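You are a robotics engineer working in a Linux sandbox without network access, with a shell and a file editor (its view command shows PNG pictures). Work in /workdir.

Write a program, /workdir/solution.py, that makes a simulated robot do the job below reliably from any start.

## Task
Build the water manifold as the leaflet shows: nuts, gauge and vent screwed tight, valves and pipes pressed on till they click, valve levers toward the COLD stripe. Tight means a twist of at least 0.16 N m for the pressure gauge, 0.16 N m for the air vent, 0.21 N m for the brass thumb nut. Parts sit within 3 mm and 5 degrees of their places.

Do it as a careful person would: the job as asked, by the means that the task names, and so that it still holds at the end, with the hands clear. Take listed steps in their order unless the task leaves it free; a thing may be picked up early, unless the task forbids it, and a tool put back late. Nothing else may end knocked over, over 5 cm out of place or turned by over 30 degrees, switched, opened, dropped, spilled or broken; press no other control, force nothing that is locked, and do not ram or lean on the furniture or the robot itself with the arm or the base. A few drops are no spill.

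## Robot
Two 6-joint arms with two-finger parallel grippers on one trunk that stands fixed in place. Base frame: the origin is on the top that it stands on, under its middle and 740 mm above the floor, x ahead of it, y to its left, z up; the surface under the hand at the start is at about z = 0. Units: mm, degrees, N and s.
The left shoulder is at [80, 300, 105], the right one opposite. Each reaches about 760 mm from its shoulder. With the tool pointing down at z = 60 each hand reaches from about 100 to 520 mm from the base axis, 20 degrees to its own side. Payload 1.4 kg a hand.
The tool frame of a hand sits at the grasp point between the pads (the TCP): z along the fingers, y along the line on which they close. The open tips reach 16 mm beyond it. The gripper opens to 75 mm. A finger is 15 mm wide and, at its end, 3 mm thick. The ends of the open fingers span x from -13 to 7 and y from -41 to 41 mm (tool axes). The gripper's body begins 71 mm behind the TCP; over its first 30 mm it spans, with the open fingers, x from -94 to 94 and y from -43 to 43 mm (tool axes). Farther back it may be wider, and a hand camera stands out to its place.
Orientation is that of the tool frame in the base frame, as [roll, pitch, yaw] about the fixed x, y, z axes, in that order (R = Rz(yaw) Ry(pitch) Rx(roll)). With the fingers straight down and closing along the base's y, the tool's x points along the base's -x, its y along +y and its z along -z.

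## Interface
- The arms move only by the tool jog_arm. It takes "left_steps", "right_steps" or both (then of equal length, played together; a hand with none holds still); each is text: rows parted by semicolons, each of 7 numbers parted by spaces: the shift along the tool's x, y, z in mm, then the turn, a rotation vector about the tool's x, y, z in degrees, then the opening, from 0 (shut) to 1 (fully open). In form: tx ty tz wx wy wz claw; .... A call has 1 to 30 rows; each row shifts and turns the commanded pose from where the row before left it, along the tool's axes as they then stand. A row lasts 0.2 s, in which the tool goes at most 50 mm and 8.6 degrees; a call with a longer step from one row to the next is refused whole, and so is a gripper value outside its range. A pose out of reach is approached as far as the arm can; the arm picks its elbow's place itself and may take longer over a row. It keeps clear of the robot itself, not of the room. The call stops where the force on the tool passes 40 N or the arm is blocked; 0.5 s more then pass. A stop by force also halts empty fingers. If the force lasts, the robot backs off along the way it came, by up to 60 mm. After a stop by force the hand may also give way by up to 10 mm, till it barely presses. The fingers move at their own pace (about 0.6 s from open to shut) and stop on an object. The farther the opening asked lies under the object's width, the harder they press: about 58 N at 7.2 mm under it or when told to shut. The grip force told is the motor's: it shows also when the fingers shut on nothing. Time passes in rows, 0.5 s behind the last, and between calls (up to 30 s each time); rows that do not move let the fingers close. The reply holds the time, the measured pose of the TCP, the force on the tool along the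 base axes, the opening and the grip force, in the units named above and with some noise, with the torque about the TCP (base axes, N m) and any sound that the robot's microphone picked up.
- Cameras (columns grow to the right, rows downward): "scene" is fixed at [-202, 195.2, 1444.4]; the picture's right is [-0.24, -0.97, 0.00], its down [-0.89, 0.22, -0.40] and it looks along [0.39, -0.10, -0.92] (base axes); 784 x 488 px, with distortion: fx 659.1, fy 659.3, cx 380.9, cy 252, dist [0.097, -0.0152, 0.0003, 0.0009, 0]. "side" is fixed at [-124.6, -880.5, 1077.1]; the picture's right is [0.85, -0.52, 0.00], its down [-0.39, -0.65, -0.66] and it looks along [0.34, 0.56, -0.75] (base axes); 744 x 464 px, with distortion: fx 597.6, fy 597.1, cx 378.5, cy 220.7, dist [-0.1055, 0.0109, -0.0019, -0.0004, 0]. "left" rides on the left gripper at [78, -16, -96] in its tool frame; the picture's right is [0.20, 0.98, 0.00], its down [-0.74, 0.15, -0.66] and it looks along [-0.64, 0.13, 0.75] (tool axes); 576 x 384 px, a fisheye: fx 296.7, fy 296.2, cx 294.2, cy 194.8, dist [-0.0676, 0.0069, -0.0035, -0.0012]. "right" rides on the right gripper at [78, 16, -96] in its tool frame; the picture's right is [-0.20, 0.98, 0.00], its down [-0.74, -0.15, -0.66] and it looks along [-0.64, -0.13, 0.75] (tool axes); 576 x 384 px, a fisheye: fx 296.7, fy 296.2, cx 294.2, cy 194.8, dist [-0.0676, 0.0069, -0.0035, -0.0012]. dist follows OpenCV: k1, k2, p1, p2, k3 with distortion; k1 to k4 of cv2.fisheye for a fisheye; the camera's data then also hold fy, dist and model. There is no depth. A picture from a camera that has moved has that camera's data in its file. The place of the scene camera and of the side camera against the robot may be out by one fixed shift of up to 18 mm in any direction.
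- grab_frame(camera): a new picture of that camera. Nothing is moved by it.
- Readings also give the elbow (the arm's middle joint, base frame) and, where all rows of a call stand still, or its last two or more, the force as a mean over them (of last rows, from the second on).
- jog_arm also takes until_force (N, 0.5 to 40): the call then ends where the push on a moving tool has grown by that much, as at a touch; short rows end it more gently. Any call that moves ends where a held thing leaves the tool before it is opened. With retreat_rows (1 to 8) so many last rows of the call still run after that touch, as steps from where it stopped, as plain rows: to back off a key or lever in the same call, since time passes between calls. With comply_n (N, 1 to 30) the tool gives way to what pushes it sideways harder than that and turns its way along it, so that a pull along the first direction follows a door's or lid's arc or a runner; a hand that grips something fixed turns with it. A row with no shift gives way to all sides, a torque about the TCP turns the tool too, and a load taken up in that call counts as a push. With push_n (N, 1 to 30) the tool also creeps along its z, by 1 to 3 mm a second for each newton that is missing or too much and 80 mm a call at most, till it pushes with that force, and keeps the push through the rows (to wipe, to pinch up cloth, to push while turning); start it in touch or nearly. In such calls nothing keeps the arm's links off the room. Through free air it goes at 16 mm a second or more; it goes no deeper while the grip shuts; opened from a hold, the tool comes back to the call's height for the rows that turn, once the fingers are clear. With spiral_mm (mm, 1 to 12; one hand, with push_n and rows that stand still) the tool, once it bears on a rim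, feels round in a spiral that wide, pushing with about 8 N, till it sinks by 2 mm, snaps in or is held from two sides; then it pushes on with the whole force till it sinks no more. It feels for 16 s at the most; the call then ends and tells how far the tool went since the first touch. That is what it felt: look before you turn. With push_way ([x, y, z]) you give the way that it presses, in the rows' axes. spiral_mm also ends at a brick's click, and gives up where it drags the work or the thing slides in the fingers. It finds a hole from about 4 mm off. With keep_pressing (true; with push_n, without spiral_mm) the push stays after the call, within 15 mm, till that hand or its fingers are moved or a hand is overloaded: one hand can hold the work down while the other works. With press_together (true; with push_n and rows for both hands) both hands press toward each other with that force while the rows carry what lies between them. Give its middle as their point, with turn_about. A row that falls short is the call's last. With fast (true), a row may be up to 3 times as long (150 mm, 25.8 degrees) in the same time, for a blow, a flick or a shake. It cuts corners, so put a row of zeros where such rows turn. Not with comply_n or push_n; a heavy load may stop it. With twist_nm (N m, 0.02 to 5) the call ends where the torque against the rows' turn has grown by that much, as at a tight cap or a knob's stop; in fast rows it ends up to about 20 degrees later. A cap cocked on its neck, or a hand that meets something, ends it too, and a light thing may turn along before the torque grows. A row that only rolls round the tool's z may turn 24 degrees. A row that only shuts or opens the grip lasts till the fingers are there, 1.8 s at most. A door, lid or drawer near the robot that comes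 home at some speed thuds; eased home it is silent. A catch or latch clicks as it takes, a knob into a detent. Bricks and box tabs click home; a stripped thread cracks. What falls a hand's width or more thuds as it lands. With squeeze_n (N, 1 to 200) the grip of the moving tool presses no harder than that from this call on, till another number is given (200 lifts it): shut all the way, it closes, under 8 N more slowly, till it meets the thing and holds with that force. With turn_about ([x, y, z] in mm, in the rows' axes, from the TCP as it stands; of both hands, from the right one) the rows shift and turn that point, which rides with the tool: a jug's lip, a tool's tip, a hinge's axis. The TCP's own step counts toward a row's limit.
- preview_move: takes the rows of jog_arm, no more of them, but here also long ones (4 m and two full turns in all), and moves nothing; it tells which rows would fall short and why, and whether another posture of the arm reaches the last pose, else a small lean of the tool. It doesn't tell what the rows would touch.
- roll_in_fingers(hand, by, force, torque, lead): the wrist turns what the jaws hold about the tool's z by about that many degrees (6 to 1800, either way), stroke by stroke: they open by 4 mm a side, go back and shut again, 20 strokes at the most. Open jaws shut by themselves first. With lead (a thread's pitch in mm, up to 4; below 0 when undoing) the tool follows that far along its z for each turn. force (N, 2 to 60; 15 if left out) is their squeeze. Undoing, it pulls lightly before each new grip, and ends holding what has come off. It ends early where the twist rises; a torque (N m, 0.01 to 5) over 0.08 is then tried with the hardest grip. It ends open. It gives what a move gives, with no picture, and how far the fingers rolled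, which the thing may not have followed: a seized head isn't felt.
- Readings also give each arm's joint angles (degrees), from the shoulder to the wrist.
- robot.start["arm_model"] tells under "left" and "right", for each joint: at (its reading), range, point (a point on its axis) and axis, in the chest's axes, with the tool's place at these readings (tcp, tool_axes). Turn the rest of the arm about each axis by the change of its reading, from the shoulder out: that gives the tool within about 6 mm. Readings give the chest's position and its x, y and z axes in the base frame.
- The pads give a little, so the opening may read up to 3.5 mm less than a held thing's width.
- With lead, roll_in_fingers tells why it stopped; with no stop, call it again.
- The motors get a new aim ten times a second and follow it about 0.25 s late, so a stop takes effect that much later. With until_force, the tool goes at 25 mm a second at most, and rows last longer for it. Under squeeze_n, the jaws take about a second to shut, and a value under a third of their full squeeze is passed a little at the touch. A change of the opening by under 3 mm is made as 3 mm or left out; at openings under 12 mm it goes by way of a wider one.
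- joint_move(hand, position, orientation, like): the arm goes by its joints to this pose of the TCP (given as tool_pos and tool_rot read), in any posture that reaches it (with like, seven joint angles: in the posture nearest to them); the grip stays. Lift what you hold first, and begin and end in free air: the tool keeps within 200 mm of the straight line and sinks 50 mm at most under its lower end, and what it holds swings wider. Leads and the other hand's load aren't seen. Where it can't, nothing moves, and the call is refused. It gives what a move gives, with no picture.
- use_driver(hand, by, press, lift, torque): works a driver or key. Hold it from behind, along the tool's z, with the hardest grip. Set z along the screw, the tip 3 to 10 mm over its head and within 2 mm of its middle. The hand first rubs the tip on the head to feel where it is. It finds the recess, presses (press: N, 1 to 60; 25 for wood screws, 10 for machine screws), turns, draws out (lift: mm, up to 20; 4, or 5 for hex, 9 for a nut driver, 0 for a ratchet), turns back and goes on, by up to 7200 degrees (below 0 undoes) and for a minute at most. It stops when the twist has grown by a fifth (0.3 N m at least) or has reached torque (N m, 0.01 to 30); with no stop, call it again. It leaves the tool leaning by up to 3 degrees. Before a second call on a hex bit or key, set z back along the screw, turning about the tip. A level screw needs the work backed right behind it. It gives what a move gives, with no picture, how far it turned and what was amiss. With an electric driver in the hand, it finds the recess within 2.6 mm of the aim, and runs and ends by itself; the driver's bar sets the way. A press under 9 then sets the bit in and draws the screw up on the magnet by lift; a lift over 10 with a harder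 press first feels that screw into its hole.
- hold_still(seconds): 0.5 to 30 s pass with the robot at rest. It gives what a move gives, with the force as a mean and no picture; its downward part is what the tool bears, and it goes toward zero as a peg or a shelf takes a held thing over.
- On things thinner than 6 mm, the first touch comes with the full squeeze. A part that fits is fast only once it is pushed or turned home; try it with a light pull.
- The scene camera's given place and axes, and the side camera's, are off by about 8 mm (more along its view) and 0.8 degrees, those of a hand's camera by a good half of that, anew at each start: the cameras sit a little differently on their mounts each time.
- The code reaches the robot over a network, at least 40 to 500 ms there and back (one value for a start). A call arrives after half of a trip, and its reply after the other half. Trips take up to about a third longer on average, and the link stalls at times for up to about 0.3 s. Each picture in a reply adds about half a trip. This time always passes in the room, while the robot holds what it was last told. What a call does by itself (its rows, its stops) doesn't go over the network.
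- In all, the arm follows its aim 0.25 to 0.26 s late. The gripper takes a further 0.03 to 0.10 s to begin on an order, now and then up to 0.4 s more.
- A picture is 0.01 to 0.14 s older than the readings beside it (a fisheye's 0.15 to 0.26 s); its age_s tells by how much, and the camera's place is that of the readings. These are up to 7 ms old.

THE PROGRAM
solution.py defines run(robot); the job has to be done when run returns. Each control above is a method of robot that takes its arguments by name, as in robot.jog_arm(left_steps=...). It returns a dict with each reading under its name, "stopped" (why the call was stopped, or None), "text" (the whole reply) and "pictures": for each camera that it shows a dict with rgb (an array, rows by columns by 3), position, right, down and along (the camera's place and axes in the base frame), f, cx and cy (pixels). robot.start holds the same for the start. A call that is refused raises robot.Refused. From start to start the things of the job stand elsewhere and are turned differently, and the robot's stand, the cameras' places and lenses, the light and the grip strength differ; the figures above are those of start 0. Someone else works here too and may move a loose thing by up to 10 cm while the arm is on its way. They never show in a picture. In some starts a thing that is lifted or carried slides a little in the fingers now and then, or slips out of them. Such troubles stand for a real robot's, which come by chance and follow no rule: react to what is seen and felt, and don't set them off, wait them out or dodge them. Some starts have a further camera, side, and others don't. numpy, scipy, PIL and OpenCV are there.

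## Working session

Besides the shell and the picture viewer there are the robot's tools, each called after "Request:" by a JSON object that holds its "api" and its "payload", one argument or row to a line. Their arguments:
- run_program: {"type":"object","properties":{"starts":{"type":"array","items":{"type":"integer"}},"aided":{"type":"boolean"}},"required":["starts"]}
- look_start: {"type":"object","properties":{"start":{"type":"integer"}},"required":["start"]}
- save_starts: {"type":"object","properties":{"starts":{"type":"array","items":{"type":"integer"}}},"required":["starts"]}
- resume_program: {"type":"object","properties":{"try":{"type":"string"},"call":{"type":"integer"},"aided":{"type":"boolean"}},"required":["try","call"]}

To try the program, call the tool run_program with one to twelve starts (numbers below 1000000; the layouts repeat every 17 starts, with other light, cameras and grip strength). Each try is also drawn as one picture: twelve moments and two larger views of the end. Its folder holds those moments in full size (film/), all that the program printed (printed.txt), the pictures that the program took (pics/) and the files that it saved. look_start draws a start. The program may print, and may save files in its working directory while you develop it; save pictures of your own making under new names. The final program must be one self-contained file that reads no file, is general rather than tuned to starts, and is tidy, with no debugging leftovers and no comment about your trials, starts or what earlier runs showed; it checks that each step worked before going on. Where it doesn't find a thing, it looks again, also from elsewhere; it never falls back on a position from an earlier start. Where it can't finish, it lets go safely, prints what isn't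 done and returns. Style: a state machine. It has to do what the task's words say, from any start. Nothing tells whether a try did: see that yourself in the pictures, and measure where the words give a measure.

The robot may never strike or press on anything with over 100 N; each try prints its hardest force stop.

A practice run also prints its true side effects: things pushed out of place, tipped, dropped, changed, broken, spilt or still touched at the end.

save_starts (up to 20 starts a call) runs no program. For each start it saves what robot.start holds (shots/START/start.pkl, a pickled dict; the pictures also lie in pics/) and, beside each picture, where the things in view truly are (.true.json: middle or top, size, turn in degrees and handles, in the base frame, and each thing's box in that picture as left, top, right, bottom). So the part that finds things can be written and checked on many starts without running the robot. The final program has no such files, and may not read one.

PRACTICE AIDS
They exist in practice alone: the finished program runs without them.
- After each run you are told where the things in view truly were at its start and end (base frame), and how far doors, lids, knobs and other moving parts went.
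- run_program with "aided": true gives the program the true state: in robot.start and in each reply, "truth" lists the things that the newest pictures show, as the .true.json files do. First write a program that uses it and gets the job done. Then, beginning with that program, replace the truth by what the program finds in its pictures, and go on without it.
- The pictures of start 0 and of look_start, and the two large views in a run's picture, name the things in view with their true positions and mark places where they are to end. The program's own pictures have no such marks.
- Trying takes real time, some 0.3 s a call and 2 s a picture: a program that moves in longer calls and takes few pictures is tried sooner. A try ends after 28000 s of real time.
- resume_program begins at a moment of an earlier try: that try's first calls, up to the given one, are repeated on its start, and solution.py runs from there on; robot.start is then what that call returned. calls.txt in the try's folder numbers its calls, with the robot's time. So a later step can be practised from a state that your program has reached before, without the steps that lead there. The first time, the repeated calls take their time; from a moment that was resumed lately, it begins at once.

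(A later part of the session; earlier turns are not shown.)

Request:
{"api": "run_program", "payload": {
  "starts": [340,341,342,343,344,345,347,349,352,353,355,356],
  "aided": false
}}

```text
start 340: the program ran to its end; ended at 1959 s after 915 calls; force stops 0; side effects: none; picture: runs/022_start340/film.png
truly, at the start (base frame, mm): manifold backplate middle [319.0, 36.0, 34.0], turned -92.0 degrees; red banded manifold bar middle [351.0, 292.0, 27.0], turned 1.0 degrees; blue banded manifold bar middle [465.0, 353.0, 27.0], turned -3.0 degrees; clamp bar middle [350.0, 573.0, 10.0], turned -142.0 degrees; clamp bar middle [462.0, 120.0, 6.0], turned -22.0 degrees; brass thumb nut middle [609.0, 419.0, 7.0], turned -86.0 degrees; brass thumb nut middle [497.0, 91.0, 7.0], turned 31.0 degrees; pressure gauge middle [318.0, -234.0, 18.0], turned -51.0 degrees; air vent middle [337.0, -370.0, 15.0], turned 118.0 degrees; red shutoff valve middle [484.0, 1.0, 11.0], turned 99.0 degrees; red shutoff valve middle [498.0, -78.0, 11.0], turned 36.0 degrees; red shutoff valve middle [543.0, -433.0, 11.0], turned 8.0 degrees; blue shutoff valve middle [246.0, -237.0, 11.0], turned 174.0 degrees; blue shutoff valve middle [137.0, -49.0, 11.0], turned -108.0 degrees; blue shutoff valve middle [254.0, -477.0, 11.0], turned 13.0 degrees; red pipe tail middle [439.0, -195.0, 48.0], turned -90.0 degrees
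truly, at the end (base frame, mm): manifold backplate middle [319.0, 37.0, 34.0], turned -92.0 degrees; red banded manifold bar middle [356.0, 25.0, 41.0], turned -92.0 degrees; blue banded manifold bar middle [281.0, 28.0, 41.0], turned -92.0 degrees; clamp bar middle [313.0, -92.0, 48.0], turned 87.0 degrees; clamp bar middle [323.0, 164.0, 48.0], turned -93.0 degrees; brass thumb nut middle [313.0, -91.0, 61.0], turned -101.0 degrees; brass thumb nut middle [324.0, 164.0, 61.0], turned -120.0 degrees; pressure gauge middle [278.0, -47.0, 66.0], turned 10.0 degrees; air vent middle [353.0, -50.0, 76.0], turned -112.0 degrees; red shutoff valve middle [354.0, 118.0, 76.0], turned -92.0 degrees; red shutoff valve middle [351.0, 62.0, 76.0], turned -93.0 degrees; red shutoff valve middle [349.0, 6.0, 76.0], turned -92.0 degrees; blue shutoff valve middle [278.0, 121.0, 76.0], turned -90.0 degrees; blue shutoff valve middle [276.0, 66.0, 76.0], turned -93.0 degrees; blue shutoff valve middle [274.0, 10.0, 76.0], turned -93.0 degrees; red pipe tail middle [355.0, 6.0, 123.0], turned -63.0 degrees

start 341: the program ran to its end; ended at 2170 s after 979 calls; force stops 1, the hardest at 42 N; side effects: none; picture: runs/022_start341/film.png
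truly, at the start (base frame, mm): manifold backplate middle [301.0, 95.0, 34.0], turned -89.0 degrees; red banded manifold bar middle [435.0, 344.0, 27.0], turned -1.0 degrees; blue banded manifold bar middle [462.0, 414.0, 27.0], turned 0.0 degrees; clamp bar middle [422.0, 560.0, 17.0], turned 136.0 degrees; clamp bar middle [481.0, 234.0, 6.0], turned 163.0 degrees; brass thumb nut middle [301.0, 599.0, 7.0], turned -146.0 degrees; brass thumb nut middle [653.0, 512.0, 7.0], turned 95.0 degrees; pressure gauge middle [191.0, -301.0, 18.0], turned 116.0 degrees; air vent middle [485.0, -205.0, 23.0], turned 152.0 degrees; red shutoff valve middle [205.0, -146.0, 11.0], turned -115.0 degrees; red shutoff valve middle [138.0, 111.0, 11.0], turned 69.0 degrees; red shutoff valve middle [578.0, -236.0, 11.0], turned -101.0 degrees; blue shutoff valve middle [471.0, 63.0, 11.0], turned -53.0 degrees; blue shutoff valve middle [478.0, -73.0, 11.0], turned -90.0 degrees; blue shutoff valve middle [504.0, -4.0, 11.0], turned 95.0 degrees; red pipe tail middle [439.0, -145.0, 48.0], turned -90.0 degrees
truly, at the end (base frame, mm): manifold backplate middle [301.0, 95.0, 34.0], turned -89.0 degrees; red banded manifold bar middle [338.0, 86.0, 41.0], turned -89.0 degrees; blue banded manifold bar middle [263.0, 85.0, 41.0], turned -89.0 degrees; clamp bar middle [302.0, -33.0, 48.0], turned 91.0 degrees; clamp bar middle [297.0, 223.0, 48.0], turned -90.0 degrees; brass thumb nut middle [298.0, 223.0, 61.0], turned -25.0 degrees; brass thumb nut middle [303.0, -33.0, 61.0], turned 128.0 degrees; pressure gauge middle [264.0, 10.0, 66.0], turned -114.0 degrees; air vent middle [339.0, 11.0, 76.0], turned 92.0 degrees; red shutoff valve middle [331.0, 179.0, 76.0], turned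 -89.0 degrees; red shutoff valve middle [331.0, 123.0, 76.0], turned -88.0 degrees; red shutoff valve middle [332.0, 67.0, 76.0], turned -92.0 degrees; blue shutoff valve middle [256.0, 122.0, 76.0], turned -89.0 degrees; blue shutoff valve middle [255.0, 178.0, 76.0], turned -88.0 degrees; blue shutoff valve middle [257.0, 66.0, 76.0], turned -90.0 degrees; red pipe tail middle [338.0, 67.0, 123.0], turned -44.0 degrees

start 342: the program ran to its end; ended at 2260 s after 985 calls; force stops 0; side effects: none; picture: runs/022_start342/film.png
truly, at the start (base frame, mm): manifold backplate middle [325.0, 50.0, 34.0], turned -90.0 degrees; red banded manifold bar middle [423.0, 296.0, 27.0], turned 0.0 degrees; blue banded manifold bar middle [445.0, 362.0, 27.0], turned -3.0 degrees; clamp bar middle [289.0, 609.0, 18.0], turned 88.0 degrees; clamp bar middle [173.0, 212.0, 6.0], turned -37.0 degrees; brass thumb nut middle [265.0, 616.0, 7.0], turned -153.0 degrees; brass thumb nut middle [466.0, 453.0, 7.0], turned -94.0 degrees; pressure gauge middle [260.0, -171.0, 18.0], turned -128.0 degrees; air vent middle [511.0, -207.0, 17.0], turned -11.0 degrees; red shutoff valve middle [131.0, 41.0, 11.0], turned -1.0 degrees; red shutoff valve middle [453.0, 73.0, 11.0], turned -141.0 degrees; red shutoff valve middle [306.0, -302.0, 11.0], turned 119.0 degrees; blue shutoff valve middle [505.0, -90.0, 11.0], turned -131.0 degrees; blue shutoff valve middle [331.0, -448.0, 11.0], turned 23.0 degrees; blue shutoff valve middle [152.0, -291.0, 11.0], turned 126.0 degrees; red pipe tail middle [439.0, -195.0, 48.0], turned -90.0 degrees
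truly, at the end (base frame, mm): manifold backplate middle [325.0, 50.0, 34.0], turned -90.0 degrees; red banded manifold bar middle [362.0, 40.0, 41.0], turned -90.0 degrees; blue banded manifold bar middle [287.0, 40.0, 41.0], turned -90.0 degrees; clamp bar middle [324.0, -78.0, 48.0], turned 90.0 degrees; clamp bar middle [324.0, 179.0, 48.0], turned 90.0 degrees; brass thumb nut middle [325.0, -78.0, 61.0], turned 159.0 degrees; brass thumb nut middle [325.0, 178.0, 61.0], turned 54.0 degrees; pressure gauge middle [288.0, -35.0, 66.0], turned -58.0 degrees; air vent middle [362.0, -35.0, 76.0], turned 169.0 degrees; red shutoff valve middle [356.0, 77.0, 76.0], turned -90.0 degrees; red shutoff valve middle [356.0, 21.0, 76.0], turned -90.0 degrees; red shutoff valve middle [355.0, 133.0, 76.0], turned -91.0 degrees; blue shutoff valve middle [281.0, 21.0, 76.0], turned -90.0 degrees; blue shutoff valve middle [281.0, 77.0, 76.0], turned -90.0 degrees; blue shutoff valve middle [280.0, 133.0, 76.0], turned -90.0 degrees; red pipe tail middle [362.0, 21.0, 123.0], turned -59.0 degrees

start 343: the program ran to its end; ended at 2240 s after 1265 calls; force stops 3, the hardest at 44 N; side effects: none; picture: runs/022_start343/film.png
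truly, at the start (base frame, mm): manifold backplate middle [320.0, -328.0, 34.0], turned 179.0 degrees; red banded manifold bar middle [196.0, -129.0, 27.0], turned 167.0 degrees; blue banded manifold bar middle [311.0, -22.0, 27.0], turned 6.0 degrees; clamp bar middle [402.0, 208.0, 16.0], turned -102.0 degrees; clamp bar middle [519.0, 133.0, 6.0], turned 157.0 degrees; brass thumb nut middle [218.0, 91.0, 7.0], turned -115.0 degrees; brass thumb nut middle [367.0, 225.0, 7.0], turned 18.0 degrees; pressure gauge middle [462.0, -632.0, 26.0], turned -174.0 degrees; air vent middle [371.0, -466.0, 15.0], turned -74.0 degrees; red shutoff valve middle [415.0, -813.0, 11.0], turned 123.0 degrees; red shutoff valve middle [215.0, -478.0, 11.0], turned -24.0 degrees; red shutoff valve middle [560.0, -777.0, 11.0], turned -41.0 degrees; blue shutoff valve middle [188.0, -772.0, 11.0], turned -172.0 degrees; blue shutoff valve middle [173.0, -648.0, 11.0], turned -114.0 degrees; blue shutoff valve middle [601.0, -537.0, 11.0], turned 84.0 degrees; red pipe tail middle [418.0, -543.0, 48.0], turned -91.0 degrees
truly, at the end (base frame, mm): manifold backplate middle [320.0, -328.0, 34.0], turned 179.0 degrees; red banded manifold bar middle [312.0, -365.0, 41.0], turned 179.0 degrees; blue banded manifold bar middle [312.0, -290.0, 41.0], turned 179.0 degrees; clamp bar middle [448.0, -329.0, 48.0], turned 0.0 degrees; clamp bar middle [192.0, -325.0, 48.0], turned -1.0 degrees; brass thumb nut middle [448.0, -330.0, 61.0], turned 5.0 degrees; brass thumb nut middle [192.0, -325.0, 61.0], turned -77.0 degrees; pressure gauge middle [237.0, -288.0, 66.0], turned 168.0 degrees; air vent middle [237.0, -364.0, 76.0], turned 136.0 degrees; red shutoff valve middle [349.0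, -359.0, 76.0], turned -180.0 degrees; red shutoff valve middle [405.0, -360.0, 76.0], turned -179.0 degrees; red shutoff valve middle [293.0, -358.0, 76.0], turned -180.0 degrees; blue shutoff valve middle [349.0, -284.0, 76.0], turned 179.0 degrees; blue shutoff valve middle [405.0, -286.0, 76.0], turned 179.0 degrees; blue shutoff valve middle [293.0, -283.0, 76.0], turned 180.0 degrees; red pipe tail middle [405.0, -366.0, 123.0], turned -75.0 degrees

start 344: the program ran to its end; ended at 2060 s after 1025 calls; force stops 0; side effects: none; picture: runs/022_start344/film.png
truly, at the start (base frame, mm): manifold backplate middle [330.0, 104.0, 34.0], turned -89.0 degrees; red banded manifold bar middle [338.0, 350.0, 27.0], turned -9.0 degrees; blue banded manifold bar middle [580.0, 478.0, 27.0], turned 20.0 degrees; clamp bar middle [159.0, 475.0, 6.0], turned -155.0 degrees; clamp bar middle [293.0, 613.0, 6.0], turned -70.0 degrees; brass thumb nut middle [526.0, 241.0, 7.0], turned 172.0 degrees; brass thumb nut middle [470.0, 249.0, 7.0], turned -98.0 degrees; pressure gauge middle [164.0, -387.0, 18.0], turned -160.0 degrees; air vent middle [393.0, -399.0, 15.0], turned 96.0 degrees; red shutoff valve middle [518.0, 149.0, 11.0], turned -33.0 degrees; red shutoff valve middle [104.0, 37.0, 11.0], turned 101.0 degrees; red shutoff valve middle [512.0, 48.0, 11.0], turned 33.0 degrees; blue shutoff valve middle [225.0, -147.0, 11.0], turned 99.0 degrees; blue shutoff valve middle [143.0, -199.0, 11.0], turned 117.0 degrees; blue shutoff valve middle [170.0, -275.0, 11.0], turned 62.0 degrees; red pipe tail middle [439.0, -145.0, 48.0], turned -90.0 degrees
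truly, at the end (base frame, mm): manifold backplate middle [331.0, 104.0, 34.0], turned -89.0 degrees; red banded manifold bar middle [369.0, 96.0, 41.0], turned -89.0 degrees; blue banded manifold bar middle [293.0, 95.0, 41.0], turned -89.0 degrees; clamp bar middle [328.0, 232.0, 48.0], turned 91.0 degrees; clamp bar middle [332.0, -24.0, 48.0], turned -90.0 degrees; brass thumb nut middle [333.0, -24.0, 61.0], turned -27.0 degrees; brass thumb nut middle [328.0, 232.0, 61.0], turned -122.0 degrees; pressure gauge middle [295.0, 20.0, 66.0], turned 8.0 degrees; air vent middle [370.0, 21.0, 76.0], turned -151.0 degrees; red shutoff valve middle [362.0, 133.0, 76.0], turned -90.0 degrees; red shutoff valve middle [361.0, 189.0, 76.0], turned -90.0 degrees; red shutoff valve middle [363.0, 77.0, 76.0], turned -91.0 degrees; blue shutoff valve middle [287.0, 76.0, 76.0], turned -91.0 degrees; blue shutoff valve middle [285.0, 188.0, 76.0], turned -89.0 degrees; blue shutoff valve middle [286.0, 132.0, 76.0], turned -88.0 degrees; red pipe tail middle [369.0, 77.0, 123.0], turned -62.0 degrees

start 345: the program ran to its end; ended at 2212 s after 1009 calls; force stops 0; side effects: none; picture: runs/022_start345/film.png
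truly, at the start (base frame, mm): manifold backplate middle [380.0, 117.0, 34.0], turned -66.0 degrees; red banded manifold bar middle [357.0, 349.0, 27.0], turned -1.0 degrees; blue banded manifold bar middle [399.0, 405.0, 27.0], turned 0.0 degrees; clamp bar middle [547.0, 468.0, 6.0], turned -65.0 degrees; clamp bar middle [102.0, 528.0, 6.0], turned -178.0 degrees; brass thumb nut middle [393.0, 588.0, 7.0], turned 146.0 degrees; brass thumb nut middle [209.0, 298.0, 7.0], turned -93.0 degrees; pressure gauge middle [552.0, -159.0, 18.0], turned -39.0 degrees; air vent middle [513.0, -289.0, 15.0], turned 38.0 degrees; red shutoff valve middle [629.0, -230.0, 11.0], turned -20.0 degrees; red shutoff valve middle [396.0, -402.0, 11.0], turned 81.0 degrees; red shutoff valve middle [312.0, -396.0, 11.0], turned 36.0 degrees; blue shutoff valve middle [319.0, -116.0, 11.0], turned -122.0 degrees; blue shutoff valve middle [285.0, -294.0, 11.0], turned -120.0 degrees; blue shutoff valve middle [282.0, -195.0, 11.0], turned 136.0 degrees; red pipe tail middle [439.0, -145.0, 48.0], turned -90.0 degrees
truly, at the end (base frame, mm): manifold backplate middle [284.0, -57.0, 34.0], turned 27.0 degrees; red banded manifold bar middle [275.0, -20.0, 41.0], turned 27.0 degrees; blue banded manifold bar middle [309.0, -87.0, 41.0], turned 27.0 degrees; clamp bar middle [170.0, -115.0, 48.0], turned 27.0 degrees; clamp bar middle [399.0, 1.0, 48.0], turned 27.0 degrees; brass thumb nut middle [170.0, -114.0, 61.0], turned 39.0 degrees; brass thumb nut middle [399.0, 1.0, 61.0], turned -114.0 degrees; pressure gauge middle [376.0, -53.0, 66.0], turned -14.0 degrees; air vent middle [342.0, 14.0, 76.0], turned -120.0 degrees; red shutoff valve middle [195.0, -68.0, 76.0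], turned 28.0 degrees; red shutoff valve middle [245.0, -42.0, 76.0], turned 27.0 degrees; red shutoff valve middle [295.0, -17.0, 76.0], turned 27.0 degrees; blue shutoff valve middle [229.0, -134.0, 76.0], turned 26.0 degrees; blue shutoff valve middle [329.0, -84.0, 76.0], turned 26.0 degrees; blue shutoff valve middle [279.0, -109.0, 76.0], turned 26.0 degrees; red pipe tail middle [193.0, -62.0, 123.0], turned -33.0 degrees

start 347: the program ran to its end; ended at 1900 s after 899 calls; force stops 0; side effects: none; picture: runs/022_start347/film.png
truly, at the start (base frame, mm): manifold backplate middle [335.0, -190.0, 34.0], turned -177.0 degrees; red banded manifold bar middle [261.0, 136.0, 27.0], turned 176.0 degrees; blue banded manifold bar middle [358.0, 209.0, 27.0], turned 1.0 degrees; clamp bar middle [399.0, 390.0, 6.0], turned 89.0 degrees; clamp bar middle [214.0, 274.0, 15.0], turned 67.0 degrees; brass thumb nut middle [429.0, 310.0, 7.0], turned 66.0 degrees; brass thumb nut middle [227.0, 50.0, 7.0], turned 173.0 degrees; pressure gauge middle [532.0, -364.0, 18.0], turned 24.0 degrees; air vent middle [473.0, -629.0, 15.0], turned -41.0 degrees; red shutoff valve middle [396.0, -676.0, 11.0], turned -172.0 degrees; red shutoff valve middle [656.0, -555.0, 11.0], turned 127.0 degrees; red shutoff valve middle [281.0, -579.0, 11.0], turned -176.0 degrees; blue shutoff valve middle [203.0, -34.0, 11.0], turned -142.0 degrees; blue shutoff valve middle [206.0, -432.0, 11.0], turned -19.0 degrees; blue shutoff valve middle [609.0, -365.0, 11.0], turned 48.0 degrees; red pipe tail middle [419.0, -355.0, 48.0], turned -87.0 degrees
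truly, at the end (base frame, mm): manifold backplate middle [335.0, -190.0, 34.0], turned -177.0 degrees; red banded manifold bar middle [328.0, -228.0, 41.0], turned -177.0 degrees; blue banded manifold bar middle [324.0, -153.0, 41.0], turned -177.0 degrees; clamp bar middle [207.0, -198.0, 48.0], turned 3.0 degrees; clamp bar middle [463.0, -182.0, 48.0], turned 4.0 degrees; brass thumb nut middle [207.0, -197.0, 61.0], turned 2.0 degrees; brass thumb nut middle [462.0, -183.0, 61.0], turned -15.0 degrees; pressure gauge middle [249.0, -157.0, 66.0], turned -92.0 degrees; air vent middle [253.0, -232.0, 76.0], turned -23.0 degrees; red shutoff valve middle [365.0, -220.0, 76.0], turned -176.0 degrees; red shutoff valve middle [309.0, -223.0, 76.0], turned -176.0 degrees; red shutoff valve middle [421.0, -216.0, 76.0], turned -176.0 degrees; blue shutoff valve middle [360.0, -145.0, 76.0], turned -176.0 degrees; blue shutoff valve middle [416.0, -142.0, 76.0], turned -176.0 degrees; blue shutoff valve middle [304.0, -148.0, 76.0], turned -177.0 degrees; red pipe tail middle [421.0, -223.0, 123.0], turned -71.0 degrees

start 349: the program ran to its end; ended at 2307 s after 997 calls; force stops 0; side effects: none; picture: runs/022_start349/film.png
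truly, at the start (base frame, mm): manifold backplate middle [272.0, 107.0, 34.0], turned 88.0 degrees; red banded manifold bar middle [165.0, 604.0, 27.0], turned 178.0 degrees; blue banded manifold bar middle [291.0, 347.0, 27.0], turned 8.0 degrees; clamp bar middle [296.0, 495.0, 22.0], turned -106.0 degrees; clamp bar middle [475.0, 528.0, 11.0], turned 90.0 degrees; brass thumb nut middle [439.0, 561.0, 7.0], turned 39.0 degrees; brass thumb nut middle [393.0, 416.0, 7.0], turned -86.0 degrees; pressure gauge middle [634.0, -102.0, 18.0], turned 161.0 degrees; air vent middle [105.0, -173.0, 15.0], turned -162.0 degrees; red shutoff valve middle [575.0, -217.0, 11.0], turned 64.0 degrees; red shutoff valve middle [166.0, -186.0, 11.0], turned -109.0 degrees; red shutoff valve middle [407.0, 156.0, 11.0], turned -160.0 degrees; blue shutoff valve middle [425.0, 1.0, 11.0], turned 176.0 degrees; blue shutoff valve middle [445.0, -75.0, 11.0], turned -70.0 degrees; blue shutoff valve middle [192.0, -285.0, 11.0], turned -105.0 degrees; red pipe tail middle [439.0, -145.0, 48.0], turned -90.0 degrees
truly, at the end (base frame, mm): manifold backplate middle [273.0, 105.0, 34.0], turned 88.0 degrees; red banded manifold bar middle [236.0, 115.0, 41.0], turned 88.0 degrees; blue banded manifold bar middle [311.0, 112.0, 41.0], turned 88.0 degrees; clamp bar middle [278.0, 234.0, 48.0], turned -92.0 degrees; clamp bar middle [268.0, -23.0, 48.0], turned -93.0 degrees; brass thumb nut middle [269.0, -22.0, 61.0], turned -54.0 degrees; brass thumb nut middle [278.0, 233.0, 61.0], turned 71.0 degrees; pressure gauge middle [634.0, -102.0, 18.0], turned 161.0 degrees; air vent middle [239.0, 190.0, 76.0], turned 167.0 degrees; red shutoff valve middle [575.0, -217.0, 11.0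], turned 64.0 degrees; red shutoff valve middle [166.0, -186.0, 11.0], turned -109.0 degrees; red shutoff valve middle [407.0, 156.0, 11.0], turned -160.0 degrees; blue shutoff valve middle [425.0, 1.0, 11.0], turned 176.0 degrees; blue shutoff valve middle [445.0, -75.0, 11.0], turned -70.0 degrees; blue shutoff valve middle [192.0, -285.0, 11.0], turned -105.0 degrees; red pipe tail middle [439.0, -145.0, 48.0], turned -90.0 degrees

start 352: the program ran to its end; ended at 2083 s after 865 calls; force stops 0; side effects: none; picture: runs/022_start352/film.png
truly, at the start (base frame, mm): manifold backplate middle [327.0, 31.0, 34.0], turned -88.0 degrees; red banded manifold bar middle [381.0, 252.0, 27.0], turned 1.0 degrees; blue banded manifold bar middle [395.0, 307.0, 27.0], turned -2.0 degrees; clamp bar middle [212.0, 417.0, 6.0], turned 22.0 degrees; clamp bar middle [531.0, 446.0, 20.0], turned 105.0 degrees; brass thumb nut middle [430.0, 404.0, 7.0], turned -91.0 degrees; brass thumb nut middle [538.0, 452.0, 7.0], turned -101.0 degrees; pressure gauge middle [491.0, -90.0, 18.0], turned -105.0 degrees; air vent middle [520.0, -199.0, 15.0], turned 68.0 degrees; red shutoff valve middle [178.0, -11.0, 11.0], turned 59.0 degrees; red shutoff valve middle [320.0, -335.0, 11.0], turned -65.0 degrees; red shutoff valve middle [605.0, -278.0, 11.0], turned 47.0 degrees; blue shutoff valve middle [449.0, -556.0, 11.0], turned 73.0 degrees; blue shutoff valve middle [203.0, -387.0, 11.0], turned 176.0 degrees; blue shutoff valve middle [157.0, -315.0, 11.0], turned 57.0 degrees; red pipe tail middle [439.0, -245.0, 48.0], turned -90.0 degrees
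truly, at the end (base frame, mm): manifold backplate middle [327.0, 31.0, 34.0], turned -88.0 degrees; red banded manifold bar middle [365.0, 23.0, 41.0], turned -88.0 degrees; blue banded manifold bar middle [290.0, 20.0, 41.0], turned -88.0 degrees; clamp bar middle [322.0, 159.0, 48.0], turned -89.0 degrees; clamp bar middle [332.0, -97.0, 48.0], turned 92.0 degrees; brass thumb nut middle [323.0, 159.0, 61.0], turned -145.0 degrees; brass thumb nut middle [332.0, -97.0, 61.0], turned -128.0 degrees; pressure gauge middle [293.0, -55.0, 66.0], turned 141.0 degrees; air vent middle [368.0, -52.0, 76.0], turned -51.0 degrees; red shutoff valve middle [357.0, 60.0, 76.0], turned -89.0 degrees; red shutoff valve middle [355.0, 116.0, 76.0], turned -88.0 degrees; red shutoff valve middle [360.0, 4.0, 76.0], turned -89.0 degrees; blue shutoff valve middle [284.0, 1.0, 76.0], turned -89.0 degrees; blue shutoff valve middle [283.0, 57.0, 76.0], turned -89.0 degrees; blue shutoff valve middle [281.0, 113.0, 76.0], turned -88.0 degrees; red pipe tail middle [364.0, 60.0, 123.0], turned -58.0 degrees

start 353: the program ran to its end; ended at 1921 s after 932 calls; force stops 0; side effects: none; picture: runs/022_start353/film.png
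truly, at the start (base frame, mm): manifold backplate middle [235.0, 14.0, 34.0], turned -52.0 degrees; red banded manifold bar middle [427.0, 252.0, 27.0], turned -3.0 degrees; blue banded manifold bar middle [427.0, 318.0, 27.0], turned -2.0 degrees; clamp bar middle [440.0, 472.0, 6.0], turned -108.0 degrees; clamp bar middle [311.0, 501.0, 15.0], turned -40.0 degrees; brass thumb nut middle [579.0, 417.0, 7.0], turned -70.0 degrees; brass thumb nut middle [461.0, 184.0, 7.0], turned 148.0 degrees; pressure gauge middle [193.0, -268.0, 18.0], turned -92.0 degrees; air vent middle [569.0, -257.0, 15.0], turned 75.0 degrees; red shutoff valve middle [259.0, -336.0, 11.0], turned -82.0 degrees; red shutoff valve middle [592.0, -510.0, 11.0], turned -65.0 degrees; red shutoff valve middle [458.0, -98.0, 11.0], turned 177.0 degrees; blue shutoff valve middle [490.0, 36.0, 11.0], turned 115.0 degrees; blue shutoff valve middle [213.0, -455.0, 11.0], turned -53.0 degrees; blue shutoff valve middle [278.0, -219.0, 11.0], turned -65.0 degrees; red pipe tail middle [399.0, -227.0, 48.0], turned -80.0 degrees
truly, at the end (base frame, mm): manifold backplate middle [235.0, 14.0, 34.0], turned -52.0 degrees; red banded manifold bar middle [270.0, 29.0, 41.0], turned -52.0 degrees; blue banded manifold bar middle [211.0, -17.0, 41.0], turned -52.0 degrees; clamp bar middle [156.0, 116.0, 48.0], turned 128.0 degrees; clamp bar middle [313.0, -87.0, 48.0], turned -53.0 degrees; brass thumb nut middle [156.0, 115.0, 61.0], turned 70.0 degrees; brass thumb nut middle [314.0, -86.0, 61.0], turned 158.0 degrees; pressure gauge middle [257.0, -76.0, 66.0], turned 104.0 degrees; air vent middle [316.0, -30.0, 76.0], turned -122.0 degrees; red shutoff valve middle [277.0, 10.0, 76.0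], turned -52.0 degrees; red shutoff valve middle [208.0, 98.0, 76.0], turned -50.0 degrees; red shutoff valve middle [242.0, 54.0, 76.0], turned -52.0 degrees; blue shutoff valve middle [149.0, 53.0, 76.0], turned -52.0 degrees; blue shutoff valve middle [183.0, 9.0, 76.0], turned -52.0 degrees; blue shutoff valve middle [218.0, -36.0, 76.0], turned -52.0 degrees; red pipe tail middle [282.0, 14.0, 123.0], turned -37.0 degrees

start 355: the program ran to its end; ended at 1984 s after 849 calls; force stops 0; side effects: none; picture: runs/022_start355/film.png
truly, at the start (base frame, mm): manifold backplate middle [325.0, 50.0, 34.0], turned -90.0 degrees; red banded manifold bar middle [344.0, 280.0, 27.0], turned 0.0 degrees; blue banded manifold bar middle [337.0, 334.0, 27.0], turned 2.0 degrees; clamp bar middle [569.0, 451.0, 6.0], turned -124.0 degrees; clamp bar middle [271.0, 561.0, 6.0], turned 108.0 degrees; brass thumb nut middle [459.0, 210.0, 7.0], turned -53.0 degrees; brass thumb nut middle [455.0, 132.0, 7.0], turned 22.0 degrees; pressure gauge middle [294.0, -351.0, 18.0], turned -26.0 degrees; air vent middle [512.0, -345.0, 19.0], turned 22.0 degrees; red shutoff valve middle [498.0, -57.0, 11.0], turned 6.0 degrees; red shutoff valve middle [117.0, -122.0, 11.0], turned -115.0 degrees; red shutoff valve middle [580.0, -225.0, 11.0], turned 156.0 degrees; blue shutoff valve middle [184.0, -22.0, 11.0], turned 91.0 degrees; blue shutoff valve middle [214.0, -282.0, 11.0], turned 175.0 degrees; blue shutoff valve middle [237.0, -167.0, 11.0], turned -178.0 degrees; red pipe tail middle [444.0, -179.0, 48.0], turned -88.0 degrees
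truly, at the end (base frame, mm): manifold backplate middle [325.0, 50.0, 34.0], turned -90.0 degrees; red banded manifold bar middle [362.0, 40.0, 41.0], turned -90.0 degrees; blue banded manifold bar middle [288.0, 40.0, 41.0], turned -90.0 degrees; clamp bar middle [325.0, -78.0, 48.0], turned -90.0 degrees; clamp bar middle [325.0, 178.0, 48.0], turned 89.0 degrees; brass thumb nut middle [326.0, 178.0, 61.0], turned -76.0 degrees; brass thumb nut middle [325.0, -78.0, 61.0], turned 41.0 degrees; pressure gauge middle [288.0, -35.0, 66.0], turned -155.0 degrees; air vent middle [362.0, -35.0, 76.0], turned -43.0 degrees; red shutoff valve middle [356.0, 77.0, 76.0], turned -91.0 degrees; red shutoff valve middle [356.0, 133.0, 76.0], turned -93.0 degrees; red shutoff valve middle [356.0, 21.0, 76.0], turned -91.0 degrees; blue shutoff valve middle [281.0, 21.0, 76.0], turned -91.0 degrees; blue shutoff valve middle [281.0, 133.0, 76.0], turned -89.0 degrees; blue shutoff valve middle [281.0, 77.0, 76.0], turned -90.0 degrees; red pipe tail middle [362.0, 21.0, 123.0], turned -61.0 degrees

start 356: the program ran to its end; ended at 2171 s after 933 calls; force stops 0; side effects: none; picture: runs/022_start356/film.png
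truly, at the start (base frame, mm): manifold backplate middle [298.0, 33.0, 34.0], turned -92.0 degrees; red banded manifold bar middle [399.0, 235.0, 27.0], turned 0.0 degrees; blue banded manifold bar middle [303.0, 313.0, 27.0], turned -178.0 degrees; clamp bar middle [466.0, 470.0, 6.0], turned 18.0 degrees; clamp bar middle [308.0, 508.0, 6.0], turned -132.0 degrees; brass thumb nut middle [581.0, 419.0, 7.0], turned 15.0 degrees; brass thumb nut middle [318.0, 558.0, 7.0], turned -62.0 degrees; pressure gauge middle [564.0, -458.0, 26.0], turned -91.0 degrees; air vent middle [388.0, -228.0, 15.0], turned -46.0 degrees; red shutoff valve middle [267.0, -410.0, 11.0], turned -178.0 degrees; red shutoff valve middle [448.0, -31.0, 11.0], turned -162.0 degrees; red shutoff valve middle [167.0, -400.0, 11.0], turned 73.0 degrees; blue shutoff valve middle [305.0, -252.0, 11.0], turned -165.0 degrees; blue shutoff valve middle [504.0, -166.0, 11.0], turned 65.0 degrees; blue shutoff valve middle [119.0, 13.0, 11.0], turned 144.0 degrees; red pipe tail middle [481.0, -269.0, 48.0], turned -76.0 degrees
truly, at the end (base frame, mm): manifold backplate middle [298.0, 33.0, 34.0], turned -92.0 degrees; red banded manifold bar middle [334.0, 23.0, 41.0], turned -92.0 degrees; blue banded manifold bar middle [260.0, 26.0, 41.0], turned -92.0 degrees; clamp bar middle [301.0, 161.0, 48.0], turned 87.0 degrees; clamp bar middle [294.0, -95.0, 48.0], turned -93.0 degrees; brass thumb nut middle [293.0, -95.0, 61.0], turned -9.0 degrees; brass thumb nut middle [302.0, 161.0, 61.0], turned -149.0 degrees; pressure gauge middle [258.0, -49.0, 66.0], turned -140.0 degrees; air vent middle [332.0, -52.0, 76.0], turned -28.0 degrees; red shutoff valve middle [330.0, 61.0, 76.0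], turned -92.0 degrees; red shutoff valve middle [328.0, 5.0, 76.0], turned -93.0 degrees; red shutoff valve middle [332.0, 117.0, 76.0], turned -93.0 degrees; blue shutoff valve middle [257.0, 119.0, 76.0], turned -92.0 degrees; blue shutoff valve middle [253.0, 7.0, 76.0], turned -91.0 degrees; blue shutoff valve middle [255.0, 63.0, 76.0], turned -92.0 degrees; red pipe tail middle [338.0, 117.0, 123.0], turned -17.0 degrees
```

```bash
cd /workdir; for n in 340 341 342 343 344 345 347 349 352 353 355 356; do echo "== $n"; grep -E "##|Not done|built" runs/022_start$n/say.txt | cut -c1-190 | head -22; done
```

```text
== 340
[1958] The manifold is built.
== 341
[158]   ## Setback the red bar does not come up 
[231]   ## Setback the red bar does not go onto its seat 
[343]   ## Setback the clamp is not made out 
[368]   ## Setback the fingers did not get hold of the clamp 
[405]   ## Setback the left arm did not get there: stopped in row 6 (left hand): the held thing left the tool; the commanded pose is now the measured one 
[1468]   ## Setback the right arm did not get there: stopped in row 4 (right hand): the held thing left the tool; the commanded pose is now the measured one 
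[2170] The manifold is built.
== 342
[705]   ## Setback the gauge is not made out 
[708]   ## Setback the gauge is not made out 
[1617]   ## Setback the right arm did not get there: stopped in row 4 (right hand): the held thing left the tool; the commanded pose is now the measured one 
[2260] The manifold is built.
== 343
[1400]   ## Setback there is no way to grip the red valve 
[1412]   ## Setback there is no way to grip the red valve 
[1423]   ## Setback there is no way to grip the red valve 
[1426]   ## Setback there is no way to grip the red valve 
[1457]   ## Setback the right arm did not get there: stopped in row 15 (right hand): the held thing left the tool; the commanded pose is now the measured one 
[1892]   ## Setback the red pipe is not made out 
[1968]   ## Setback the red pipe is not made out 
[1998]   ## Setback the fingers did not get hold of the red pipe 
[2003]   ## Setback the red pipe is not made out 
[2240] Not done: the blue valve of panel 7 is not fast.
== 344
[207]   ## Setback the left arm did not get there: stopped in row 4 (left hand): the held thing left the tool; the commanded pose is now the measured one 
[219]   ## Setback the red bar is not made out 
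[1189]   ## Setback the left arm did not get there: stopped in row 23 (left hand): the held thing left the tool; the commanded pose is now the measured one 
[1209]   ## Setback the red valve does not come up 
[1307]   ## Setback the red valve is upside down 
[1632]   ## Setback the right arm did not get there: stopped in row 4 (right hand): the held thing left the tool; the commanded pose is now the measured one 
[2060] The manifold is built.
== 345
[452]   ## Setback the nut is not between the fingers 
[468]   ## Setback the left arm does not reach 
[586]   ## Setback the nut is not between the fingers 
[611]   ## Astray the plate is not where it was 
[614]   ## Astray the plate is not made out 
[1260]   ## Setback the left arm did not get there: stopped in row 8 (left hand): the held thing left the tool; the commanded pose is now the measured one 
[1376]   ## Setback the red valve is upside down 
[1873]   ## Setback the fingers did not get hold of the blue valve 
[2212] Not done: the nut of panel 4 is not fast.
== 347
[1900] The manifold is built.
== 349
[826]   ## Setback the gauge is not made out 
[887]   ## Setback the gauge is not made out 
[1006]   ## Setback the gauge is not made out 
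[1285]   ## Setback the gauge is not made out 
[1480]   ## Setback the gauge is not made out 
[1578]   ## Setback the gauge is not made out 
[1677]   ## Setback the gauge is not made out 
[1894]   ## Setback the gauge is not made out 
[1915]   ## Setback the gauge is not made out 
[2079]   ## Setback the gauge is not made out 
[2150]   ## Setback the gauge is not made out 
[2307] Not done: the gauge of panel 5 is not fitted.
[2307] Not done: the red valve of panel 6 is not fitted.
[2307] Not done: the red valve of panel 6 is not fitted.
[2307] Not done: the red valve of panel 6 is not fitted.
[2307] Not done: the blue valve of panel 7 is not fitted.
[2307] Not done: the blue valve of panel 7 is not fitted.
[2307] Not done: the blue valve of panel 7 is not fitted.
[2307] Not done: the red pipe of panel 8 is not fitted.
[2307] Not done: the red pipe of panel 8 is not fitted.
[2307] Not done: the red pipe of panel 8 is not fitted.
[2307] Not done: the blue pipe of panel 8 is not fitted.
== 352
[2082] The manifold is built.
== 353
[1317]   ## Setback the left arm did not get there: stopped in row 5 (left hand): the held thing left the tool; the commanded pose is now the measured one 
[1346]   ## Setback the left arm did not get there: stopped in row 23 (left hand): the held thing left the tool; the commanded pose is now the measured one 
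[1921] The manifold is built.
== 355
[1984] The manifold is built.
== 356
[381]   ## Setback the fingers did not get hold of the clamp 
[444]   ## Setback the fingers did not get hold of the clamp 
[470]   ## Setback the fingers did not get hold of the clamp 
[517]   ## Setback the gauge is not made out 
[520]   ## Setback the gauge is not made out 
[561]   ## Setback the fingers did not get hold of the clamp 
[2171] The manifold is built.
```

```bash
cd /workdir; head -40 runs/022_start345/say.txt | cut -c1-330; ls runs/022_start345 runs/022_start345/film | head -40
```

```text
[0] RISE  
[7] CHART  
[7] CALIBRATE  
[32] CALIBRATE  
[44]    anchor False
[64]    plate [381.4, 116.9, -65.5] errors [-0.2, 0.5, -0.2, 4.1, 0.6, 0.7, 0.1, 1.2, 2.7, 0.1, -1.1, -1.3, -0.1, 0.2, -0.1, 2.9, 0.2, -1.6, -0.1, 1.2, 2.1, -0.0, -0.8, -1.5]
[64]    stock red bar [356, 347, 27] 0.51, gauge [556, -156, 18] 0.53, nut [208, 297, 7] 0.65, clamp [610, 270, 6] 0.30, clamp [605, 123, 25] 0.35, blue valve [287, -196, 11] 0.48, blue valve [291, -293, 11] 0.39, blue valve [322, -117, 11] 0.56 | rack False
[64]    cpu 15
[83] SEARCH right lacking ['clamp', 'nut', 'vent', 'blue bar', 'red valve', 'blue valve', 'red pipe', 'blue pipe'] -> CHOOSE
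[90]    anchor False
[94] SEARCH left lacking ['clamp', 'vent', 'red valve', 'blue valve', 'red pipe', 'blue pipe'] -> CHOOSE
[101]    anchor False
[105] SEARCH right lacking ['clamp', 'blue valve'] -> CHOOSE
[110] SEARCH right lacking ['clamp', 'blue valve'] -> CHOOSE
[115] SEARCH right lacking ['clamp', 'blue valve'] -> CHOOSE
[122]    anchor False
[126] SEARCH left lacking ['clamp', 'blue valve'] -> CHOOSE
[129] SEARCH left lacking ['clamp', 'blue valve'] -> CHOOSE
[133] SEARCH left lacking ['clamp', 'blue valve'] -> CHOOSE
[140] SEARCH left lacking ['clamp', 'blue valve'] -> CHOOSE
[146]    anchor False
[150] SEARCH right lacking ['clamp', 'blue valve'] -> CHOOSE
[153] SEARCH right lacking ['clamp', 'blue valve'] -> CHOOSE
[157] SEARCH right lacking ['clamp', 'blue valve'] -> CHOOSE
[164]    anchor False
[168] SEARCH left lacking ['blue valve'] -> CHOOSE
[173] SEARCH left lacking ['clamp', 'blue valve'] -> CHOOSE
[179]    anchor False
[183] SEARCH right lacking ['clamp', 'blue valve'] -> CHOOSE
[187] SEARCH right lacking ['clamp', 'blue valve'] -> CHOOSE
[194] SEARCH right lacking ['clamp', 'blue valve'] -> CHOOSE
[198] SEARCH right lacking ['clamp', 'blue valve'] -> CHOOSE
[205]    anchor False
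[209] SEARCH left lacking ['blue valve'] -> CHOOSE
[214] SEARCH left lacking ['vent', 'blue valve'] -> CHOOSE
[219] SEARCH left lacking ['vent', 'blue valve'] -> CHOOSE
[219] SEARCH left lacking ['vent', 'blue valve'] -> INSPECT
[219]    stock red bar [358, 348, 27] 0.51, gauge [558, -161, 17] 0.55, nut [210, 298, 7] 0.69, blue valve [282, -196, 11] 0.52, blue valve [286, -294, 11] 0.60, red valve [397, -402, 11] 0.67, red valve [313, -397, 11] 0.60, red valve [629, -228, 11] 0.57, blue bar [400, 405, 28] 0.56, clamp [548, 471, 6] 0.71, nut [392, 591, 7
[219] INSPECT 0:red bar ([357.7, 348.2, 27.3], 0.51)
[223] PICK 0:red bar ([357.0, 349.5, 27.6], 0.75)
runs/022_start345:
calls.txt
film
film.png
log.pkl
pics
printed.txt
say.txt
solution.py
trace.pkl

runs/022_start345/film:
00_0s.png
01_58s.png
02_129s.png
03_219s.png
04_356s.png
05_551s.png
06_762s.png
07_997s.png
08_1234s.png
09_1517s.png
10_1867s.png
11_2212s.png
```

```bash
cd /workdir; awk -F'[][]' '$2>=385 && $2<=720' runs/022_start345/say.txt | cut -c1-210
```

```text
[393]    #50 took q0.90 [208.0, 297.3, 6.9] width 26.9 F [0.6, -1.0, -2.3]
[393] CARRY 5:nut 
[393]    #51 feel 0.82 [-1.0, 0.2, -0.7] [-0.3, 0.1, 0.0]
[393] ENTER 5:nut 
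[398]    #52 feel 0.86 [0.1, 0.2, -0.2] [-0.3, -0.3, 0.1]
[398]    #52 seat [('assembly', 0.67, 973)] [1.6, 0.3, 0.8, -0.0, 0.1, 0.1]
[405]    peck [0.4, 1.4, 7.2] tilt 10 F [7.8, -6.0, 3.7]
[410]    stroke lag 0.6 off [0.8, 0.3, -0.6] w 26.9 turned 0 M 0.12 {} 
[410]    screwed on 110.0 [0.9, 0.5, 6.8]
[414] CHECK 5:nut 
[414]    #53 seat [('assembly', 0.59, 584)] [0.2, 0.8, 1.7, 0.0, -0.1, 0.1]
[414]    placed? fit 0.63 n62 share 0.79 vis 1.00 [-0.2, 0.3, -0.6, -0.1, -0.0, -0.5] turned 110 fast False
[414] FASTEN 5:nut 
[414]    strokes left tilt 10 span 145.0
[420]    #54 seat [('assembly', 0.67, 1207)] [0.3, 0.5, 1.2, 0.1, 0.0, 0.1]
[430]    stroke lag 3.0 off [-1.3, -5.6, 0.1] w 25.2 turned 110 M -0.01 {'twist_nm': 0.3} 
[439]    stroke lag 2.1 off [2.5, -1.1, -3.4] w 26.7 turned 252 M 0.09 {'twist_nm': 0.3} 
[448]    stroke lag 0.4 off [18.6, -7.3, 0.1] w 0.0 turned 395 M 0.06 {'twist_nm': 0.3} 
[452]   ## Setback the nut is not between the fingers 
[452] Setback in state FASTEN: the nut is not between the fingers
[452] RECOVER 5:nut 
[452] FASTEN 5:nut 
[452]    strokes left tilt 10 span 150.0
[458]    #55 seat [('assembly', 0.66, 1241)] [4.0, 2.0, 1.1, -0.0, -0.0, 0.5]
[468]   ## Setback the left arm does not reach 
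[468] Setback in state FASTEN: the left arm does not reach
[468] RECOVER 5:nut 
[468] FASTEN 5:nut 
[468]    strokes left tilt 20 span 160.0
[470]    #56 seat [('assembly', 0.63, 1178)] [2.6, 0.8, 1.5, 0.0, -0.1, 0.2]
[483]    stroke lag 2.4 off [-1.3, 0.9, 2.0] w 26.5 turned 395 M -0.18 {'twist_nm': 0.3} 
[492]    stroke lag 1.4 off [-0.4, -0.8, 3.9] w 25.0 turned 553 M -0.11 {'twist_nm': 0.3} 
[502]    stroke lag 0.9 off [-1.4, -2.0, 3.6] w 26.9 turned 711 M -0.01 {'twist_nm': 0.3} 
[512]    stroke lag 0.4 off [-0.9, -1.1, 4.4] w 25.0 turned 870 M 0.12 {'twist_nm': 0.3} 
[522]    stroke lag 1.0 off [-0.5, -0.1, 3.9] w 26.9 turned 1030 M 0.07 {'twist_nm': 0.3} 
[532]    stroke lag 0.9 off [0.1, 0.2, 3.7] w 25.0 turned 1189 M 0.08 {'twist_nm': 0.3} 
[541]    stroke lag 1.0 off [-0.2, 0.5, 3.6] w 26.9 turned 1348 M 0.06 {'twist_nm': 0.3} 
[551]    stroke lag 0.7 off [-0.1, -0.5, 3.7] w 25.0 turned 1507 M 0.02 {'twist_nm': 0.3} 
[561]    stroke lag 0.5 off [-0.5, -0.4, 3.3] w 26.9 turned 1666 M 0.04 {'twist_nm': 0.3} 
[571]    stroke lag 0.6 off [-0.6, -0.8, 2.6] w 25.0 turned 1826 M 0.02 {'twist_nm': 0.3} 
[581]    stroke lag 0.8 off [1.0, -1.7, 2.8] w 0.0 turned 1985 M 0.03 {'twist_nm': 0.3} 
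[586]   ## Setback the nut is not between the fingers 
[586] Setback in state FASTEN: the nut is not between the fingers
[586] RECOVER 5:nut 
[586] FASTEN 5:nut 
[586] PICK 4:nut ([392.4, 591.2, 6.9], 0.53)
[586]    route left grip 5  tilt 0 finish 0 onward 0
[606]    #57 took q0.72 [390.9, 591.3, 7.5] width 26.2 F [-0.6, 0.2, -3.4]
[606] CARRY 4:nut 
[606]    #58 feel 0.79 [1.7, 0.3, -1.1] [-0.4, 0.1, -0.2]
[606] ENTER 4:nut 
[611]    #59 feel 0.84 [1.7, -0.0, 0.1] [-0.0, 0.3, 0.1]
[611]   ## Astray the plate is not where it was 
[611] Setback in state ENTER: the plate is not where it was
[611] RELOCATE 4:nut 
[614]    #60 feel 0.81 [0.2, -0.1, -0.3] [0.0, 0.1, 0.2]
[614]   ## Astray the plate is not made out 
[614] Setback in state RELOCATE: the plate is not made out
[614] RELOCATE 4:nut 
[620]    #61 feel 0.66 [0.2, 0.0, -0.3] [0.0, 0.0, 0.3]
[620] RECOVER 4:nut 
[624] CARRY 4:nut 
[624]    #62 feel 0.78 [0.1, 0.0, -0.0] [-0.0, 0.1, 0.4]
[624] ENTER 4:nut 
[627]    #63 feel 0.84 [0.0, 0.0, -0.1] [-0.1, 0.0, 0.0]
[627]    #63 seat [('assembly', 0.68, 884)] [-1.4, 0.5, 0.9, -0.0, 0.1, 0.0]
[634]    peck [2.0, -2.5, 12.3] tilt 1 F [2.2, -2.6, 8.0]
[642]    peck [0.4, 1.7, 6.8] tilt 1 F [2.5, -3.6, 5.8]
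[645]    stroke lag 1.0 off [1.6, 0.6, -0.6] w 24.8 turned 0 M 0.1 {} 
[645]    screwed on 70.0 [1.5, 0.6, 6.8]
[650] CHECK 4:nut 
[650]    #64 seat [('assembly', 0.67, 996)] [0.1, 0.4, 2.3, -0.1, 0.2, 0.2]
[650]    placed? fit 0.80 n64 share 0.89 vis 1.00 [0.5, 0.5, -0.1, 0.0, 0.1, -0.2] turned 70 fast False
[650] FASTEN 4:nut 
[650]    strokes right tilt 0 span 205.0
[656]    anchor False
[661]    #65 seat [('assembly', 0.59, 764)] [-0.8, 2.0, -1.5, 0.4, -0.0, -0.0]
[673]    stroke lag 0.7 off [0.2, -0.8, -1.0] w 26.2 turned 70 M 0.05 {'twist_nm': 0.3} 
[685]    stroke lag 1.2 off [-0.1, -0.2, -0.2] w 26.5 turned 274 M 0.08 {'twist_nm': 0.3} 
[697]    stroke lag 1.6 off [-0.1, -0.1, -0.4] w 25.3 turned 478 M 0.1 {'twist_nm': 0.3} 
[709]    stroke lag 1.0 off [0.1, -0.1, -0.2] w 26.9 turned 681 M 0.09 {'twist_nm': 0.3} 
```

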